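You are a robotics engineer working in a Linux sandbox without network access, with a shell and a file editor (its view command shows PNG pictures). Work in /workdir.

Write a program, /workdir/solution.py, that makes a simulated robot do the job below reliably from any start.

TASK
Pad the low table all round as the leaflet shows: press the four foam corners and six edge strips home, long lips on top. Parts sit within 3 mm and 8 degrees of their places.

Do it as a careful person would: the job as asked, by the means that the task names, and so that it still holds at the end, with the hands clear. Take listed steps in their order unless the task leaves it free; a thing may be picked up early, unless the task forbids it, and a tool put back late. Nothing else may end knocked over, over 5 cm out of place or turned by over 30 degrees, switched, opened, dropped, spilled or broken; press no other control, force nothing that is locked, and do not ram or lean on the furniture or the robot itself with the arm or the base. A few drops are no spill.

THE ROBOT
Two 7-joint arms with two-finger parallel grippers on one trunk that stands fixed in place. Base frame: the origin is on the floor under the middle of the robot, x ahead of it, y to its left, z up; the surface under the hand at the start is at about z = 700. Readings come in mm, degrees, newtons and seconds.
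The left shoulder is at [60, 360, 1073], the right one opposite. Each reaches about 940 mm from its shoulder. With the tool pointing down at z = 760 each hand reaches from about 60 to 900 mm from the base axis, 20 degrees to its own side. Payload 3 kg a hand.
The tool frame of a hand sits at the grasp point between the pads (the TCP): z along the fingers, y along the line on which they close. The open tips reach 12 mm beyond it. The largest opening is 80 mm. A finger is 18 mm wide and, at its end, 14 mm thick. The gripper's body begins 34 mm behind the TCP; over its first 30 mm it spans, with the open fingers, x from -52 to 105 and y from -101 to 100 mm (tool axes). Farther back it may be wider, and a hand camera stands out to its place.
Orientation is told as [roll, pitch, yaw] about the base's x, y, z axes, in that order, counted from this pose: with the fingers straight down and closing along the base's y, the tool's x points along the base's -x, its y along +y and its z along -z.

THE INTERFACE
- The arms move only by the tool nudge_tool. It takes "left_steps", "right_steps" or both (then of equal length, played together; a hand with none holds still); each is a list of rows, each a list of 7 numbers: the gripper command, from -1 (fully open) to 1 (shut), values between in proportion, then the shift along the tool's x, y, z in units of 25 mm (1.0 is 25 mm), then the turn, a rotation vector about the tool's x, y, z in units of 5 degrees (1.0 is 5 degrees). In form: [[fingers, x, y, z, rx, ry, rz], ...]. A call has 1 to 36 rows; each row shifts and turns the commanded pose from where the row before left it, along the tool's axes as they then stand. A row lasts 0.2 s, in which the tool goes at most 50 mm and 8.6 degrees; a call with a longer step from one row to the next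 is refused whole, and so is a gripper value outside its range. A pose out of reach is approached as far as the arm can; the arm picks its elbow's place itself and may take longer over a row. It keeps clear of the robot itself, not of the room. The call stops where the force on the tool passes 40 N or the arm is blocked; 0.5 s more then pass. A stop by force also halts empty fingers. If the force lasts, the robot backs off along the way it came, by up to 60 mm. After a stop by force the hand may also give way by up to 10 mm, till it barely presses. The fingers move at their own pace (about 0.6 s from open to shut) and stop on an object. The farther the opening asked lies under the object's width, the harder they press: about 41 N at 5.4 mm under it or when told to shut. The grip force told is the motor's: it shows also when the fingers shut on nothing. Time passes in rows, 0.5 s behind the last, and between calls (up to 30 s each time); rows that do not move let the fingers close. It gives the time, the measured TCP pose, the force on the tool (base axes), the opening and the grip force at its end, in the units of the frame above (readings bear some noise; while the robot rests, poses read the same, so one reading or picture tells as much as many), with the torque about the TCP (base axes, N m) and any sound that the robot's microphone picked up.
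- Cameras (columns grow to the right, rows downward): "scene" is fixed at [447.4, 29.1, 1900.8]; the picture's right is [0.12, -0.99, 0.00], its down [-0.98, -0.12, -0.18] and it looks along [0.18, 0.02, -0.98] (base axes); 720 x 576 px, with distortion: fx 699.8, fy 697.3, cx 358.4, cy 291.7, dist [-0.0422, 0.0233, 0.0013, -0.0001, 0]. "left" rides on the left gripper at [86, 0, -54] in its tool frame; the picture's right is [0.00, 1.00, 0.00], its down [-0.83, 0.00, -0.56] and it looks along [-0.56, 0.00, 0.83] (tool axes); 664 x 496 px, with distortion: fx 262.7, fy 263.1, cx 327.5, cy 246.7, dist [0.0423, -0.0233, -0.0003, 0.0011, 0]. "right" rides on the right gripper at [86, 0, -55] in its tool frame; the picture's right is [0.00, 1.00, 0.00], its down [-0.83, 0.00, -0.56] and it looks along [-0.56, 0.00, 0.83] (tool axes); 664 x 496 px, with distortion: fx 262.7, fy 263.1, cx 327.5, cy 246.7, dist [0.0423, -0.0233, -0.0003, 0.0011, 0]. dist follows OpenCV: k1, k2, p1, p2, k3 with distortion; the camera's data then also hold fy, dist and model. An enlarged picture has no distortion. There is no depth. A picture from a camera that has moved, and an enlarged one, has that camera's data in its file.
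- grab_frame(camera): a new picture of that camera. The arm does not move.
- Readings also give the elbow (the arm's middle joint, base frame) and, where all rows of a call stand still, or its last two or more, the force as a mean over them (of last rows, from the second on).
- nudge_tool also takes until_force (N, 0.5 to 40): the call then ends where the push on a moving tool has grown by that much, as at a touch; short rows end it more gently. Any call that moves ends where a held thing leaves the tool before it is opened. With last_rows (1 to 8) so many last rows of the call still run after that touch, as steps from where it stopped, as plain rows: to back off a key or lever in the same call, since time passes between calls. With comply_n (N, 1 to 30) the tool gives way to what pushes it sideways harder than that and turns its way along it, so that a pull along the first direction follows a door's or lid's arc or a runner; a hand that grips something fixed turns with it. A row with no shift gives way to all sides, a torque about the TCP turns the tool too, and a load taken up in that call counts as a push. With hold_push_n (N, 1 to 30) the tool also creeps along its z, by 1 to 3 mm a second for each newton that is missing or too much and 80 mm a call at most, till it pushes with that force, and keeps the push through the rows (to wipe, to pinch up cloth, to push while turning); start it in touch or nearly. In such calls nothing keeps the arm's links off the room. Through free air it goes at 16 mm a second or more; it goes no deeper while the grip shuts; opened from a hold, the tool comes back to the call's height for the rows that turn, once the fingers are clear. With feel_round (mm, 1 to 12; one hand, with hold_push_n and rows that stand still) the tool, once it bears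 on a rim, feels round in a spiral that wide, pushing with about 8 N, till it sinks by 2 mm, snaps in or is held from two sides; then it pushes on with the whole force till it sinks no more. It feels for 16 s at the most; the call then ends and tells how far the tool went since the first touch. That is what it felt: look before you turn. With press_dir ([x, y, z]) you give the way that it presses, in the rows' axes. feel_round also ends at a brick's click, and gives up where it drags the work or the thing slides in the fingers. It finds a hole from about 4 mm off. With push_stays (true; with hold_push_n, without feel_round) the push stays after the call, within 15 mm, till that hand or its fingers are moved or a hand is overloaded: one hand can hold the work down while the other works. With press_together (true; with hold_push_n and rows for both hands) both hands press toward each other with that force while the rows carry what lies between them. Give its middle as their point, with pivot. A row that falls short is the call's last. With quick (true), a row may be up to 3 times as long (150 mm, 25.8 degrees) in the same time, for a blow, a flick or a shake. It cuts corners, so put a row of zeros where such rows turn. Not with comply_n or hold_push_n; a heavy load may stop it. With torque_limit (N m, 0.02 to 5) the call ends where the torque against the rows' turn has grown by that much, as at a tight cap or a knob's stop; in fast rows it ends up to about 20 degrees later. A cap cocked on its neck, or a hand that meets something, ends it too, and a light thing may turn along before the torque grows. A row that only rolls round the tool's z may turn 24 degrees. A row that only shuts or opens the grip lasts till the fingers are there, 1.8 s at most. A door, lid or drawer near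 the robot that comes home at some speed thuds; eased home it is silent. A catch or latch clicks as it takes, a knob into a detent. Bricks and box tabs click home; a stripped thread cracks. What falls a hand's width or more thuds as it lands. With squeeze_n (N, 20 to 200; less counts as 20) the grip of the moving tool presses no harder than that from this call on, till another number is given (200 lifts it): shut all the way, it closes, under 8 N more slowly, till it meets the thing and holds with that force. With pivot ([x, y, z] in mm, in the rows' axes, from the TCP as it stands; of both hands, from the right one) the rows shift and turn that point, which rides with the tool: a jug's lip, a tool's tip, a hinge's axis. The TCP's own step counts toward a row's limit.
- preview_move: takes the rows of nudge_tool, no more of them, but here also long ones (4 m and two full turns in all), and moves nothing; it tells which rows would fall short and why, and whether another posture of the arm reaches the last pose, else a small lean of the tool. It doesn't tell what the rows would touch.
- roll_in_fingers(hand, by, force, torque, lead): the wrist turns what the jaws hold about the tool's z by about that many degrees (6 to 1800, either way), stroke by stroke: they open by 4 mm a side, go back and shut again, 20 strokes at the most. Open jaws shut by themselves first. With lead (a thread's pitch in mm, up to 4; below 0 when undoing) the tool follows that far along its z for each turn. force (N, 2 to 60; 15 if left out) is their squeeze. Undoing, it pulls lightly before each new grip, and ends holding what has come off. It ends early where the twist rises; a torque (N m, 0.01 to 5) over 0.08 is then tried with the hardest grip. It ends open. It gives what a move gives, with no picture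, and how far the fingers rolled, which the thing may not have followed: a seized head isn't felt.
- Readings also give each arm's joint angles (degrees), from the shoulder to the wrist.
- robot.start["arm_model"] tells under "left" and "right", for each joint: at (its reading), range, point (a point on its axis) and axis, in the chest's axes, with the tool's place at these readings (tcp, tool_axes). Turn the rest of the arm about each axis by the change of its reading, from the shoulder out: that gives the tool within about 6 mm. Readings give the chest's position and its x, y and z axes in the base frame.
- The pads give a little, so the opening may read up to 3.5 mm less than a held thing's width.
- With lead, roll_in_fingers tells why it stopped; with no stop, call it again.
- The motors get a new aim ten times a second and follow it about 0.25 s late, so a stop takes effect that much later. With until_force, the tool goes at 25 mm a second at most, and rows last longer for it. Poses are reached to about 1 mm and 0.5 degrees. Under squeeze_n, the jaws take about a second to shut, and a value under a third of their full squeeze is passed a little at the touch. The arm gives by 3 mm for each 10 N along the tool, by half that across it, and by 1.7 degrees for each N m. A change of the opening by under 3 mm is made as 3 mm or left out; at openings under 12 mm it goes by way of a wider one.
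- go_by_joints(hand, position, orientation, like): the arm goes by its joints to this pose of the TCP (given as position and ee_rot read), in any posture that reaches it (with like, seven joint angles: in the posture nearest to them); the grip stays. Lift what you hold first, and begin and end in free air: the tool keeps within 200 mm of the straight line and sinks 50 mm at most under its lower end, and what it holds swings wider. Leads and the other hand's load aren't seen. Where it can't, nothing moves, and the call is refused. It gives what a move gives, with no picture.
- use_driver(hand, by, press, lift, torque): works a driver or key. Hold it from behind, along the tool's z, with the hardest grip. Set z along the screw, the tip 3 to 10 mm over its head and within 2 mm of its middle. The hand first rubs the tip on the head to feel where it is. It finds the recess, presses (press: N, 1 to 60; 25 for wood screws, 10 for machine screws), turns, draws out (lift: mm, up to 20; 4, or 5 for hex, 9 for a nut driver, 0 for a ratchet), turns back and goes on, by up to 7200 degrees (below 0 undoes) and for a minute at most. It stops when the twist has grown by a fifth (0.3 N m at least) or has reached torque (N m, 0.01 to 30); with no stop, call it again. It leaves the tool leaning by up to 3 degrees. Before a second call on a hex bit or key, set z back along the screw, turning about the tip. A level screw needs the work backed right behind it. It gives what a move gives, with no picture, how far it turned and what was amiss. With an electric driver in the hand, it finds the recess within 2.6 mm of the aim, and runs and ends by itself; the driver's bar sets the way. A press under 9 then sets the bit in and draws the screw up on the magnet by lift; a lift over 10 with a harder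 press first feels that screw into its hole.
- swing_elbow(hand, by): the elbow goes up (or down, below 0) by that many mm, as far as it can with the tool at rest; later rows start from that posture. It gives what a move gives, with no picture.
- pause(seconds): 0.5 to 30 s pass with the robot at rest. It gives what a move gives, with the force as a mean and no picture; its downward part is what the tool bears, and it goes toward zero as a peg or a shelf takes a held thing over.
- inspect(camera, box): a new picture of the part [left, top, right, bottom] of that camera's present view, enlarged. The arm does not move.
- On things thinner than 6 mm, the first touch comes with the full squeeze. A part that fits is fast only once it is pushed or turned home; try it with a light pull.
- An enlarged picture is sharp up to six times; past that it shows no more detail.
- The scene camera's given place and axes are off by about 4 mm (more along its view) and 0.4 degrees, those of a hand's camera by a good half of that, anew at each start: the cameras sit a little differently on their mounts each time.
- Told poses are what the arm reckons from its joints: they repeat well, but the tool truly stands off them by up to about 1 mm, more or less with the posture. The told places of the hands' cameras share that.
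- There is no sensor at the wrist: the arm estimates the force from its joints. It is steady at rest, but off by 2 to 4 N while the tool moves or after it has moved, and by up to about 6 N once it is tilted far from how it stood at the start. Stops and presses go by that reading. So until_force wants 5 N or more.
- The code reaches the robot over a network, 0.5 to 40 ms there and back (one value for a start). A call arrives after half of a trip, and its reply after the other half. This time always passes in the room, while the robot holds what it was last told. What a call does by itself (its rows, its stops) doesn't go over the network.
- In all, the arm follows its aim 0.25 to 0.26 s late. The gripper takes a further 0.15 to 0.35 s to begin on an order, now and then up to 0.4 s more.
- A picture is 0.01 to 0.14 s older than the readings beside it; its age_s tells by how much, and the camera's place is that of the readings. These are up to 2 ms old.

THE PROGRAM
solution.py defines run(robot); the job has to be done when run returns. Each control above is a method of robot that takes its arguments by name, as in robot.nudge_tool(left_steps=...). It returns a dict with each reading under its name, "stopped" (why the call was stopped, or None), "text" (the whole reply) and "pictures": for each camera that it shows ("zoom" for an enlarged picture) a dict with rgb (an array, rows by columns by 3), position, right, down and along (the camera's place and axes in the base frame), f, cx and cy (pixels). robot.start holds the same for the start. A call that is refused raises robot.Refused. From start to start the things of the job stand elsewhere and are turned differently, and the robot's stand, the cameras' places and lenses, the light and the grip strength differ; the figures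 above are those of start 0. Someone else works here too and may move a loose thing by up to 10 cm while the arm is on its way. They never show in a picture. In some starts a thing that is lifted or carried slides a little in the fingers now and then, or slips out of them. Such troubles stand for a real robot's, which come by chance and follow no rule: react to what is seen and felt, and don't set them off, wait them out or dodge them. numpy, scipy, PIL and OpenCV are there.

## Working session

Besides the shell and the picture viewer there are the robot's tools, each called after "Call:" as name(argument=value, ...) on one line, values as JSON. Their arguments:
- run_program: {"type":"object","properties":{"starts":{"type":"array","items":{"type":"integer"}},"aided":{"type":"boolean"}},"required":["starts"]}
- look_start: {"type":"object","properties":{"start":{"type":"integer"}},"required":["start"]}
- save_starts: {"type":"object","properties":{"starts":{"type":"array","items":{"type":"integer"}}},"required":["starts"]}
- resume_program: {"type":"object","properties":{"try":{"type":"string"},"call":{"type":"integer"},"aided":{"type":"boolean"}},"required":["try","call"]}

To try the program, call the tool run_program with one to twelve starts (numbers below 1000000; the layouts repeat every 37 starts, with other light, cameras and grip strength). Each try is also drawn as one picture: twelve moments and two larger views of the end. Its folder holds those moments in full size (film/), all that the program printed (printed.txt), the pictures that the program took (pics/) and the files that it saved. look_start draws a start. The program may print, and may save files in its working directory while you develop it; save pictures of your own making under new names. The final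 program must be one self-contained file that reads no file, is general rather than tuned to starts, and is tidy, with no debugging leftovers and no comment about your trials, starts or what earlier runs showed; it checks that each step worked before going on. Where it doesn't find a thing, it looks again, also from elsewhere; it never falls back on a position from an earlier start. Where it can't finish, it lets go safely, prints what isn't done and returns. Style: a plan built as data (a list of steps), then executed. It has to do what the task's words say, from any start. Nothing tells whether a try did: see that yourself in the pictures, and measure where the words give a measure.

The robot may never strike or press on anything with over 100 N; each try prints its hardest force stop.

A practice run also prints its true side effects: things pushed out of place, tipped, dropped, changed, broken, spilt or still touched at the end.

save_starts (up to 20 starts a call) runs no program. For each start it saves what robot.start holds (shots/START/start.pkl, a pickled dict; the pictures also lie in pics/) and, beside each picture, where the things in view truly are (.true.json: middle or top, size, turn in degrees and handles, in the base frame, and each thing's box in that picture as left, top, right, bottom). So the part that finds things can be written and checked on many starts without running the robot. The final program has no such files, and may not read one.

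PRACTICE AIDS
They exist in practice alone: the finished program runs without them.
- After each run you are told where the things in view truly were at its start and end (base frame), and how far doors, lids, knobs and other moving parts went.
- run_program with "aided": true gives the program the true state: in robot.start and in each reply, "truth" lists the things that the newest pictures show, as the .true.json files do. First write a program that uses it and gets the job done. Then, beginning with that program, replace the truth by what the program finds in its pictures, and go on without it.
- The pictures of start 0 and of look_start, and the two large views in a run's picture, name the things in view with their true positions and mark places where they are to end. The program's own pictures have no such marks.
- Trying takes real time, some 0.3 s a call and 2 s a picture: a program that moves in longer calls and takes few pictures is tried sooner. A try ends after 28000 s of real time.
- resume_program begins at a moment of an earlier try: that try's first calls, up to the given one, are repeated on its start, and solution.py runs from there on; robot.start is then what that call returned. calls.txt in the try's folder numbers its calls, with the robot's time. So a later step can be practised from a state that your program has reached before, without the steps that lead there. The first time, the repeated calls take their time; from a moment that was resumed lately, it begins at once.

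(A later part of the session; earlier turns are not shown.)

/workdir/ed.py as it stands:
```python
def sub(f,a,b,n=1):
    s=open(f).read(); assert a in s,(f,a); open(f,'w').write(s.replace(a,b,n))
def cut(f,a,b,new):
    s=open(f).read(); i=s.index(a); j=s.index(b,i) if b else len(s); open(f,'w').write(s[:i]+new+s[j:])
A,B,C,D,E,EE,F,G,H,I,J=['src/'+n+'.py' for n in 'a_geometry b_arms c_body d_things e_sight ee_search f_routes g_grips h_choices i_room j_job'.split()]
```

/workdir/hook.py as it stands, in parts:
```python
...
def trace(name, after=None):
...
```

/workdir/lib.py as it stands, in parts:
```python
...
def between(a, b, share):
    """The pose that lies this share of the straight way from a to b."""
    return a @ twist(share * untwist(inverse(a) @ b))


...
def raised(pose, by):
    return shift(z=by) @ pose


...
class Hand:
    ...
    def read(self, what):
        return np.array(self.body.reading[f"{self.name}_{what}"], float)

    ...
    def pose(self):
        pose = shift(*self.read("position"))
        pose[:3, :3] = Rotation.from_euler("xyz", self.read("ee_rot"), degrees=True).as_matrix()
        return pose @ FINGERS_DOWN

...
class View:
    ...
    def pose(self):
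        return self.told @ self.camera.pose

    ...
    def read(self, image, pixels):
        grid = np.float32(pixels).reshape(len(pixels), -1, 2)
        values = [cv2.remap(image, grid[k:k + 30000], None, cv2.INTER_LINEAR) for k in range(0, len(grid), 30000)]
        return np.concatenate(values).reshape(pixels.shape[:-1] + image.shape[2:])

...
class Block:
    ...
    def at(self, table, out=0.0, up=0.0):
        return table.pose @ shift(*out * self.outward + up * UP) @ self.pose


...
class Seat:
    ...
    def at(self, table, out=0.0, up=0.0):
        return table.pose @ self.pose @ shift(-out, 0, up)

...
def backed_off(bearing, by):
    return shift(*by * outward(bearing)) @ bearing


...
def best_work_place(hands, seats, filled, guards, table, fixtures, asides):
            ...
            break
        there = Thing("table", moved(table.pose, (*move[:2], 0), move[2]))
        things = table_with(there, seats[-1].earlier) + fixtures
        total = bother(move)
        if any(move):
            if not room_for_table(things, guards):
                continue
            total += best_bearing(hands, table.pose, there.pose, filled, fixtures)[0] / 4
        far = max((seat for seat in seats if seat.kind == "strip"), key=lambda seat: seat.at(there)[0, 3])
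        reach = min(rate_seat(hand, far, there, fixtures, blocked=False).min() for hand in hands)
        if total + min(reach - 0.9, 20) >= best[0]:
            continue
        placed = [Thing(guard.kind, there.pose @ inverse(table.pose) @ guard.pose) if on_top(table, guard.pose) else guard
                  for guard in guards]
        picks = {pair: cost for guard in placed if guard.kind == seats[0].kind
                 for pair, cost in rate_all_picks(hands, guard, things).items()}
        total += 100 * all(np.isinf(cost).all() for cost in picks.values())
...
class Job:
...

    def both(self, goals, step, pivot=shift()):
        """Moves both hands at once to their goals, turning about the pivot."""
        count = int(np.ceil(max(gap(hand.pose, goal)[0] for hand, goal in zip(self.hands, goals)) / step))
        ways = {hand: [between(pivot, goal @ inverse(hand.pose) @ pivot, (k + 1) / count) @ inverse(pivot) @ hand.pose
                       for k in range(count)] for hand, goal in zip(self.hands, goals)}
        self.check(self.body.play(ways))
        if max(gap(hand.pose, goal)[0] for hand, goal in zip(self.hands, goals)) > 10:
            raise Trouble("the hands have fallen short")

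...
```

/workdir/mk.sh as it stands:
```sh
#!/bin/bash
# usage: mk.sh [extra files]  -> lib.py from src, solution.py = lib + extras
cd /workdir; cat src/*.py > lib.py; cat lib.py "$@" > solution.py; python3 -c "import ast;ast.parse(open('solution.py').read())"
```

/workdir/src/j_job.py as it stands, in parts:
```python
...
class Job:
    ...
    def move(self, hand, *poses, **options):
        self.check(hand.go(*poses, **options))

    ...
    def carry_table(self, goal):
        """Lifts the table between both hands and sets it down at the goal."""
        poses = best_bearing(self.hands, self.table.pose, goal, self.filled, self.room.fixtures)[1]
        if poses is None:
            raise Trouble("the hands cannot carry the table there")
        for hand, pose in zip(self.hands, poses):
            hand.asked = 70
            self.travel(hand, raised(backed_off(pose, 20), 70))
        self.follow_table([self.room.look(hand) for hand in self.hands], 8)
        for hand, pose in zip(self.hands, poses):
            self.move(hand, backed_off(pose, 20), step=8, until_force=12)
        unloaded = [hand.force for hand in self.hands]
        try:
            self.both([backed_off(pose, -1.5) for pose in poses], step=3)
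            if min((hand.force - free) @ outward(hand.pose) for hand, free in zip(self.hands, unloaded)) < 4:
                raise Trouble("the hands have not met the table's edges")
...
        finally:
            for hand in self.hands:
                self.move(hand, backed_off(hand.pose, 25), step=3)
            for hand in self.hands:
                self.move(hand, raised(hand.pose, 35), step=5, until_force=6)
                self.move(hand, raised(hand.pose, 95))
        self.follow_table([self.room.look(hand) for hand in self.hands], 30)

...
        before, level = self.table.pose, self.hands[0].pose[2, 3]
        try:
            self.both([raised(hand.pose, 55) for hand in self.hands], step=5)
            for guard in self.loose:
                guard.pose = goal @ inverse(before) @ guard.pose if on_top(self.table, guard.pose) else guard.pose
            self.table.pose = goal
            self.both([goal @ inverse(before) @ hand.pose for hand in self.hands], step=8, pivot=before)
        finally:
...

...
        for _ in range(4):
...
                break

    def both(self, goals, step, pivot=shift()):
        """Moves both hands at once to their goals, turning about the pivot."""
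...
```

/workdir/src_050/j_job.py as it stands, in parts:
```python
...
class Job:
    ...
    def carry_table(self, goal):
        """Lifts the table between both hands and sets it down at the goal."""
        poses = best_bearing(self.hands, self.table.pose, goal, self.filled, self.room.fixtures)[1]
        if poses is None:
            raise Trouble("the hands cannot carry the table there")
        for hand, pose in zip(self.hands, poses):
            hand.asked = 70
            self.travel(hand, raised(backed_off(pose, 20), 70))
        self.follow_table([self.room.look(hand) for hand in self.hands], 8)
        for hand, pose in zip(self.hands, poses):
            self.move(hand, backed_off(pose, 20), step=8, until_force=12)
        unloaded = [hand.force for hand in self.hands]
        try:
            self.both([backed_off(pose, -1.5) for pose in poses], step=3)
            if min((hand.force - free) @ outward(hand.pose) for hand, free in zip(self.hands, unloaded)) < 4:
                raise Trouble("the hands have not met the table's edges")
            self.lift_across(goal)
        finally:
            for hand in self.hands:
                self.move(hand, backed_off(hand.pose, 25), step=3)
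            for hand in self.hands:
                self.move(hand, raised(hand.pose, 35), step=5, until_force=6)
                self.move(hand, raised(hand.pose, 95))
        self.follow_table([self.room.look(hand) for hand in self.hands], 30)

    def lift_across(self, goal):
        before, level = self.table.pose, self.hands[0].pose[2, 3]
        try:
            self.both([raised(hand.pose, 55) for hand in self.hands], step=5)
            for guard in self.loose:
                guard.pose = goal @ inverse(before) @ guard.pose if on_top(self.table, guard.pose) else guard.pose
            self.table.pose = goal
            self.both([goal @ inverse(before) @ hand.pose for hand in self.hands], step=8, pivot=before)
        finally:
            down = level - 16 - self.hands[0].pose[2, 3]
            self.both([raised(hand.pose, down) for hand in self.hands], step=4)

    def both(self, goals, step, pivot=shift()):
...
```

```bash
cd /workdir && cat > e3.py <<'EOF'
from ed import *
sub(J,'            self.lift_across(goal)\n','            self.lift_across(goal, unloaded)\n')
sub(J,'def lift_across(self, goal):','def lift_across(self, goal, unloaded):')
sub(J,'''            down = level - 16 - self.hands[0].pose[2, 3]
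            self.both([raised(hand.pose, down) for hand in self.hands], step=4)
''','''            self.lower(self.hands[0].pose[2, 3] - level + 16, unloaded)

    def lower(self, by, unloaded):
        """Lowers the hands that bear the table; one that comes down on its top stays where it is."""
        goals = [raised(hand.pose, -by) for hand in self.hands]
        for _ in range(4):
            ways = {hand: [between(hand.pose, goal, (k + 1) / 18) for k in range(18)]
                    for hand, goal, free in zip(self.hands, goals, unloaded) if (hand.force - free)[2] < 4}
            if not ways or self.body.play(ways, until_force=13):
                break
''')
EOF
python3 e3.py; cat >> hook.py <<'EOF'
trace('lower', lambda j, r, *a: [h.force for h in j.hands] + [h.pose[:3, 3] for h in j.hands])
EOF
cat > x7.py <<'EOF'
def run(robot):
    job = Job(robot); b = job.body; np.set_printoptions(precision=1, suppress=True, linewidth=200)
    for h in b.hands: h.asked = 70
    play = b.play
    def p(*a, **k):
        r = play(*a, **k); print(r, [(h.pose[:3,3], h.force) for h in b.hands]); return r
    b.play = p
    job.lower(71, [np.array([0, 0, -1.0])] * 2)
    for hand in job.hands: job.move(hand, backed_off(hand.pose, 25), step=3)
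    for hand in job.hands: job.move(hand, raised(hand.pose, 35), step=5, until_force=6)
EOF
./mk.sh x7.py; sed -n '/pad one strip of the first/,/pad the other strip of the first/p' runs/050_start113/log.txt | sed 's/  */ /g;s/the commanded pose.*\(\[[^]]*\] \[[^]]*\] \[[^]]*\]\)$/\1/' | cut -c1-175 | head -64
```

```text
#163 t=259 pad one strip of the first long side
 #163 choose left [804.4 364.1 733.5] grip 3 
 #166 examine True err [-0.5 1.8 0.6] dyaw -0.1 tilt 0.6/90 0.99 0.84 0.86 0.85 0.81 0.83 0.73 0.78 0.84 0.8
 #168 fit strip None ok 1.00 219 moved [ 0.6 -0.5 0.4 0. -0.6 -0. ] err [0.1 1.3 0.9] dyaw -0.1 tilt 0.1/90 
 #176 close_on short [ 0.1 -0. -0.3] [-0.9 -0.3 -0.6]
 #182 fit strip left ok 0.99 109 moved [ 0.5 0. -1.2 -0.1 -3.5 -0.1] err [0.1 1.1 0.3] dyaw -0.1 tilt 10.2/104 open 24.6 6.4N gap 2.5
 #182 fit table None ok 0.88 216 moved [ 8.6 0.8 -0.1 0.2 0.8 0.9] err [ 5.1 1.4 -1.2] dyaw 1.0 tilt 7.2/6 
 #182 take_places block 5 err [ 5.1 1.4 -1.2] dyaw 1.0 tilt 7.2/6
 #190 fit strip left ok 1.00 132 moved [-0. -0.3 0.1 0.1 -3.1 0.1] err [0.7 1.1 0.8] dyaw 0.0 tilt 10.3/101 open 24.6 6.9N gap 1.4
 #190 fit table None ok 0.81 38 moved [-0.2 0. 0.4 -0.1 -0. 0.1] err [ 4.9 1.3 -0.9] dyaw 1.2 tilt 7.1/6 
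 #196 fit strip left ok 0.99 132 moved [ 0.3 0.2 0.5 0.1 -0.3 -0. ] err [0.3 1.8 1.3] dyaw 0.3 tilt 7.7/98 open 24.6 6.1N gap 0.8
 #196 fit table None ok 0.69 61 moved [ 0. -0.5 1.4 -0.4 -0.1 0.1] err [5. 0.3 0.6] dyaw 1.2 tilt 6.7/6 
 #202 fit strip left ok 0.95 125 moved [-0.2 -0.4 -0.7 -2.3 -2.4 -0.9] err [0.4 1.7 0.4] dyaw 0.1 tilt 9.0/99 open 33.2 18.8N gap 0.4
 #202 fit table None ok 0.65 74 moved [-1.2 -0.6 0.8 -0.2 0. -0.1] err [ 3.8 -0.6 1.4] dyaw 1.1 tilt 6.5/6 
 #208 fit strip left ok 1.00 115 moved [ 0.1 -0.8 0. -5.3 -1.8 -1. ] err [0.2 1.4 0.7] dyaw 0.3 tilt 9.2/101 open 33.0 17.8N gap -1.0
 #208 fit table None FAIL 0.47 70 moved [0. 0. 0. 0. 0. 0.] err [ 2.6 -2.5 1.6] dyaw 1.1 tilt 6.5/5 
 TROUBLE in line_up the table has moved
 TROUBLE in push_on the table has moved
 #212 fit strip left ok 1.00 114 moved [ 0. 0. 0.1 -0.2 0.1 -0.1] err [0.2 1.7 0.6] dyaw 0.3 tilt 9.3/101 open 33.0 17.2N gap -1.1
 #212 fit table None ok 0.95 175 moved [ 0.8 3.9 0.5 -1. 0.8 0.1] err [2.5 0.2 2.2] dyaw 1.3 tilt 5.8/5 
 #212 off_seat [-22.8 -0.3 1.3] err [2.5 0.2 2.2] dyaw 1.3 tilt 5.8/5
 #212 off_seat [-22.8 -0.3 1.3] err [2.5 0.2 2.2] dyaw 1.3 tilt 5.8/5
#212 t=316 draw_back one strip of the first long side
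 #215 fit strip left ok 1.00 104 moved [ 0.2 -0.6 0.3 -1.1 -1.4 -0.2] err [0.1 1.5 0.7] dyaw -0.4 tilt 11.3/102 open 33.0 17.6N gap -1.9
 #215 fit table None ok 0.76 167 moved [-1.1 -0.5 -0.2 -2. -1.6 -0.5] err [ 4.3 -1.6 1.8] dyaw 0.6 tilt 3.5/6 
 #215 off_seat [-31.8 -0.3 -7.6] err [ 4.3 -1.6 1.8] dyaw 0.6 tilt 3.5/6
 TROUBLE in pad the strip has slid in the fingers
#215 t=318 recover
#215 t=318 set_down 
#215 t=318 park right
 #217 by joints [-13.9 -5.3 -1.6 123.5 -0.5 61.6 -80.3] 326.1
 #219 fit strip left ok 0.99 125 moved [-0.3 0.7 -0. 0.1 0.1 0. ] err [-0.1 1.2 1.1] dyaw -0.2 tilt 3.4/95 open 33.0 17.3N gap -1.9
 #221 stopped in row 9 (left hand): the force on the tool changed by as much as was asked; [] [-1.3, -0.1, 1.3] [-0.6, -0.1, -0.1]
#229 t=344 search
 #233 fit table None ok 0.94 341 moved [-4.3 -1.7 -2.1 2.3 -0.6 -0.2] err [ 0.7 -0.7 -0.2] dyaw 0.4 tilt 5.8/6 
 #233 fit strip None ok 1.00 57 moved [-0.3 0.4 -0.1 -0. -0. 0.1] err [ 0.8 -0.9 1.4] dyaw -0.0 tilt 0.0/90 
 #233 fit strip None ok 0.96 53 moved [-0.1 0.3 -0.4 -0.1 -0. -0.2] err [ 0.4 -0.6 1.4] dyaw -0.3 tilt 0.1/90 
 #233 fit strip None ok 1.00 40 moved [ 0.3 0.3 -0.2 -0. -0. -0.3] err [-0.5 -0.4 2. ] dyaw -0.1 tilt 0.0/90 
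 #233 fit strip None ok 1.00 56 moved [-0.8 0.2 -0.6 -0. -0. 0. ] err [-1.3 -0.4 5.1] dyaw 0.0 tilt 0.0/90 
 #233 fit strip None ok 0.99 112 moved [ 0.4 -2. -2.5 0.5 -0.3 0.6] err [ 0.1 -0.2 0.4] dyaw 0.3 tilt 4.0/96 
 #233 fit strip None ok 1.00 51 moved [-0.4 0.2 -0.1 -0. -0. 0.1] err [-0.3 -1.5 3.3] dyaw -0.0 tilt 0.1/90 
 #233 fit corner None ok 0.98 41 moved [ 0.3 0.2 -0.1 0. -0. -0.1] err [-1.8 1.1 2.4] dyaw 0.5 tilt 0.7/90 
 #233 fit corner None ok 0.95 36 moved [ 0. -0.1 -0.3 -0. -0. -0. ] err [-1.1 0.1 2. ] dyaw 0.1 tilt 1.3/90 
#233 t=352 pad one strip of the first long side
#233 t=352 park left
 #235 by joints [-13.2 -5.3 -2.4 123.5 -0.2 61.6 -80.6] 359.9
 #235 choose left [533.9 111.8 870.4] grip 11 
 #238 examine True err [-1.6 -1.3 -3.9] dyaw 0.0 tilt 1.7/96 0.99 0.8 0.73 0.76 0.82 0.81 0.4 0.49 0.86 0.84
 #240 fit strip None ok 0.86 190 moved [ 1.1 3.4 4.2 1.3 -1.6 -0.3] err [-0.4 2.1 0.3] dyaw -0.2 tilt 3.7/96 
 #248 close_on short [ 0. -0. -0.1] [ 0.4 -1.9 -0.1]
 #254 fit strip left ok 0.98 127 moved [ 1.3 -1.9 -1.1 -0.3 -1.6 -0.1] err [ 1.5 0.8 -1. ] dyaw -0.1 tilt 7.3/100 open 26.2 7.1N gap 3.1
 #254 fit table None ok 0.85 205 moved [ 5.4 -0.1 0.1 1.2 1.5 0.6] err [4.4 0.6 0. ] dyaw 1.2 tilt 7.1/6 
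 #254 take_places block 5 err [4.4 0.6 0. ] dyaw 1.2 tilt 7.1/6
 #262 fit strip left ok 0.97 117 moved [-0.6 0.3 0.7 0.1 0.5 0.2] err [1.3 0.6 0.1] dyaw -0.3 tilt 6.8/100 open 26.0 7.2N gap 2.6
 #262 fit table None ok 0.83 33 moved [ 0.5 -0.2 0.8 -0.2 -0.1 0. ] err [4.9 0.2 0.8] dyaw 1.2 tilt 6.9/6 
 #266 fit strip left ok 1.00 115 moved [ 0.2 0.1 -0.4 -0.1 0.1 -0.1] err [ 1.1 1.3 -0.5] dyaw -0.1 tilt 6.7/100 open 26.0 6.8N gap 3.0
 #266 fit table None ok 0.76 62 moved [ 0.2 -0.5 0.9 -0.3 -0.1 0.4] err [ 5.3 -0.6 1.6] dyaw 1.6 tilt 6.6/6 
 #272 fit strip left ok 0.99 106 moved [-0.6 0.2 0. -0.8 -6. -0.7] err [0.8 2. 0.5] dyaw 0.0 tilt 12.5/103 open 34.8 18.6N gap 0.9
 #272 fit table None ok 0.77 80 moved [-1.1 -0.3 0.2 -0.1 -0. -0. ] err [ 4.2 -1. 1.8] dyaw 1.5 tilt 6.5/6 
 #273 stopped in row 3 (left hand): the force on the tool changed by as much as was asked; [] [-2.9, -0.2, -1.8] [1.1, 0.7, -0.7]
 #274 fit strip left ok 0.98 121 moved [ 0.5 -1. -0.1 -4.6 -7.7 -1.4] err [0.4 1.8 1.6] dyaw 0.5 tilt 15.5/107 open 33.4 17.3N gap -2.0
 #274 fit table None ok 0.72 87 moved [-0.5 -0.1 -0. -0.1 -0. -0. ] err [ 2.7 -2.1 1.9] dyaw 1.5 tilt 6.4/5 
 #274 off_seat [-20. -1.2 2.7] err [ 2.7 -2.1 1.9] dyaw 1.5 tilt 6.4/5
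 #277 fit strip left ok 0.91 106 moved [-0.4 0. 0.6 -3.2 -1.6 -0.4] err [-0.2 1.3 2.8] dyaw -0.4 tilt 8.4/99 open 33.2 17.1N gap -3.5
```

Call:
resume_program(try="050_start103", call=427, aided=true)

```text
start 103: the program ran to its end; ended at 663 s after 8 calls; force stops 0; side effects: none; picture: runs/052_start103/film.png
truly, at the start (base frame, mm): low table middle [608.0, 128.0, 788.0], turned -92.0 degrees; foam corner piece middle [568.0, 405.0, 732.0], turned 41.0 degrees; foam corner piece middle [567.0, -156.0, 732.0], turned 44.0 degrees; foam corner piece middle [567.0, -254.0, 732.0], turned 47.0 degrees; foam corner piece middle [566.0, 499.0, 732.0], turned 50.0 degrees; foam edge strip middle [661.0, 465.0, 732.0], turned -88.0 degrees; foam edge strip middle [661.0, -205.0, 732.0], turned -93.0 degrees; foam edge strip middle [733.0, 465.0, 732.0], turned -91.0 degrees; foam edge strip middle [733.0, -205.0, 732.0], turned -88.0 degrees; foam edge strip middle [805.0, 465.0, 732.0], turned -93.0 degrees; foam edge strip middle [805.0, -205.0, 732.0], turned -91.0 degrees; sponge middle [522.0, -385.0, 716.0]
truly, at the end (base frame, mm): low table middle [560.0, 90.0, 787.0], turned -90.0 degrees; foam corner piece middle [575.0, 347.0, 732.0], turned 38.0 degrees; foam corner piece middle [448.0, 271.0, 848.0], turned -135.0 degrees; foam corner piece middle [669.0, -88.0, 862.0], turned 45.0 degrees; foam corner piece middle [667.0, 272.0, 855.0], turned 135.0 degrees; foam edge strip middle [677.0, 162.0, 857.0], turned 90.0 degrees; foam edge strip middle [661.0, -205.0, 732.0], turned -93.0 degrees; foam edge strip middle [733.0, 465.0, 732.0], turned -91.0 degrees; foam edge strip middle [733.0, -205.0, 732.0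], turned -88.0 degrees; foam edge strip middle [678.0, 21.0, 860.0], turned 90.0 degrees; foam edge strip middle [805.0, -205.0, 732.0], turned -91.0 degrees; sponge middle [522.0, -385.0, 716.0]; dark work board middle [785.0, 130.0, 707.0], turned -90.0 degrees; spare corner guard middle [559.0, -489.0, 719.0], turned -134.0 degrees; guard tray middle [605.0, -545.0, 717.0], turned -90.0 degrees; guard leaflet middle [979.0, 130.0, 848.0], turned -90.0 degrees
False [(array([571.8, 291.7, 835.4]), array([0. , 1.7, 0.8])), (array([ 561.9, -114.8,  857. ]), array([-1.6, -6.1, -3.6]))]
False [(array([568.6, 292.9, 825.7]), array([-1.6,  2.3,  2. ])), (array([ 561.4, -112.2,  848.8]), array([ 0.4, -0.1,  0.4]))]
False [(array([569.2, 292.7, 825. ]), array([-0.3,  2.7,  1. ])), (array([ 562. , -113.2,  846.1]), array([0. , 0.5, 0.6]))]
False [(array([569.1, 292.7, 822.5]), array([-1. ,  2.3,  3. ])), (array([ 560.6, -113.7,  843.5]), array([0.4, 0.5, 0.8]))]
True [(array([566.6, 315.7, 823.2]), array([ 0.6, -2.4,  0.3])), (array([ 560.7, -113.7,  843.5]), array([0.5, 0.2, 0.8]))]
True [(array([566.7, 315.6, 823.1]), array([ 0.7, -2.3,  0.2])), (array([ 554.5, -137.8,  843.7]), array([ 1. , -0.1,  0.5]))]
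True [(array([566.4, 316.2, 858.3]), array([ 2. , -1.5,  0.9])), (array([ 554.7, -138.1,  843.4]), array([ 0.3,  0.1, -0.1]))]
True [(array([566.5, 316.1, 858.4]), array([ 2.1, -1.6,  1.1])), (array([ 554.3, -138.1,  878.3]), array([ 0. , -1.7, -2.3]))]
```

```bash
cd /workdir && cat > e4.py <<'EOF'
from ed import *
sub(J,'            self.lift_across(goal, unloaded)\n','            self.lift_across(goal)\n')
sub(J,'def lift_across(self, goal, unloaded):','def lift_across(self, goal):')
cut(J,'            self.lower(self.hands[0]','    def both(','''            self.lower(self.hands[0].pose[2, 3] - level + 16)

    def lower(self, by):
        """Lowers the hands that bear the table, at most until one of them comes down on its top."""
        goals = {hand: raised(hand.pose, -by) for hand in self.hands}
        for _ in range(3):
            ways = {hand: [between(hand.pose, goal, (k + 1) / 18) for k in range(18)] for hand, goal in goals.items()}
            if self.body.play(ways, until_force=13):
                break

''')
sub(H,'''far = max((seat for seat in seats if seat.kind == "strip"), key=lambda seat: seat.at(there)[0, 3])''','''far = max(seats, key=lambda seat: (seat.kind == "strip", seat.at(there)[0, 3]))''')
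EOF
python3 e4.py; ./mk.sh hook.py; cat src/a_geometry.py; awk 'length > 130 {print FILENAME": "FNR": "length}' src/*.py; python3 - <<'EOF'
import ast,re,collections
s=open('/workdir/lib.py').read(); t=ast.parse(s)
names=[n.name for n in ast.walk(t) if isinstance(n,(ast.FunctionDef,ast.ClassDef))]
names+=[x.id for n in t.body if isinstance(n,ast.Assign) for tg in n.targets for x in ast.walk(tg) if isinstance(x,ast.Name)]
names+=[a.asname or a.name for n in t.body if isinstance(n,(ast.Import,ast.ImportFrom)) for a in n.names]
print('unused:',[n for n in set(names) if len(re.findall(r'\b'+n+r'\b',s))<2])
for f in ast.walk(t):
    if isinstance(f,ast.FunctionDef):
        loads={x.id for x in ast.walk(f) if isinstance(x,ast.Name) and isinstance(x.ctx,ast.Load)}
        st={x.id for x in ast.walk(f) if isinstance(x,ast.Name) and isinstance(x.ctx,ast.Store)}|{a.arg for a in f.args.args}
        u=st-loads-{'_','self'}
        if u: print(f.name,u)
EOF
```

```text
"""Pads a low table with four foam corners and six foam edge strips.

Lengths are in mm, angles in degrees, forces in N; poses are 4 x 4 matrices.
A guard's frame has its origin in the middle of its bounding box, x towards
the mouth of its slot and z towards its long lip.  The table's frame lies in
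the middle of its top, x along the long sides and z up.
"""
import itertools
from dataclasses import dataclass, field

import cv2
import numpy as np
from scipy.optimize import least_squares, linear_sum_assignment
from scipy.spatial import ConvexHull
from scipy.spatial.distance import cdist
from scipy.spatial.transform import Rotation

UP = np.array([0.0, 0.0, 1.0])


# ---------------------------------------------------------------- poses

def shift(x=0.0, y=0.0, z=0.0):
    pose = np.eye(4)
    pose[:3, 3] = x, y, z
    return pose


def turn(axis, degrees):
    if isinstance(axis, str):
        axis = np.eye(3)["xyz".index(axis)]
    pose = np.eye(4)
    pose[:3, :3] = Rotation.from_rotvec(np.radians(degrees) * unit(axis)).as_matrix()
    return pose


def twist(step):
    """The pose of a shift (mm) followed by a rotation vector (radians)."""
    pose = shift(*step[:3])
    pose[:3, :3] = Rotation.from_rotvec(step[3:6]).as_matrix()
    return pose


def untwist(pose):
    return np.r_[pose[:3, 3], Rotation.from_matrix(pose[:3, :3]).as_rotvec()]


def inverse(pose):
    back = np.eye(4)
    back[:3, :3] = pose[:3, :3].T
    back[:3, 3] = -pose[:3, :3].T @ pose[:3, 3]
    return back


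def apply(pose, points):
    return np.asarray(points, float) @ pose[:3, :3].T + pose[:3, 3]


def unit(vector):
    vector = np.asarray(vector, float)
    return vector / np.maximum(np.linalg.norm(vector, axis=-1, keepdims=True), 1e-9)


def gap(a, b):
    """How far two poses lie apart, in mm and in degrees."""
    step = untwist(inverse(a) @ b)
    return np.linalg.norm(step[:3]), np.degrees(np.linalg.norm(step[3:]))


def heading(vector):
    return np.degrees(np.arctan2(vector[1], vector[0]))


def wrap(degrees):
    return (degrees + 180.0) % 360.0 - 180.0


FINGERS_DOWN = turn("y", 180)
src/h_choices.py: 168: 133
src/i_room.py: 74: 132
src/i_room.py: 88: 136
unused: ['run']
```

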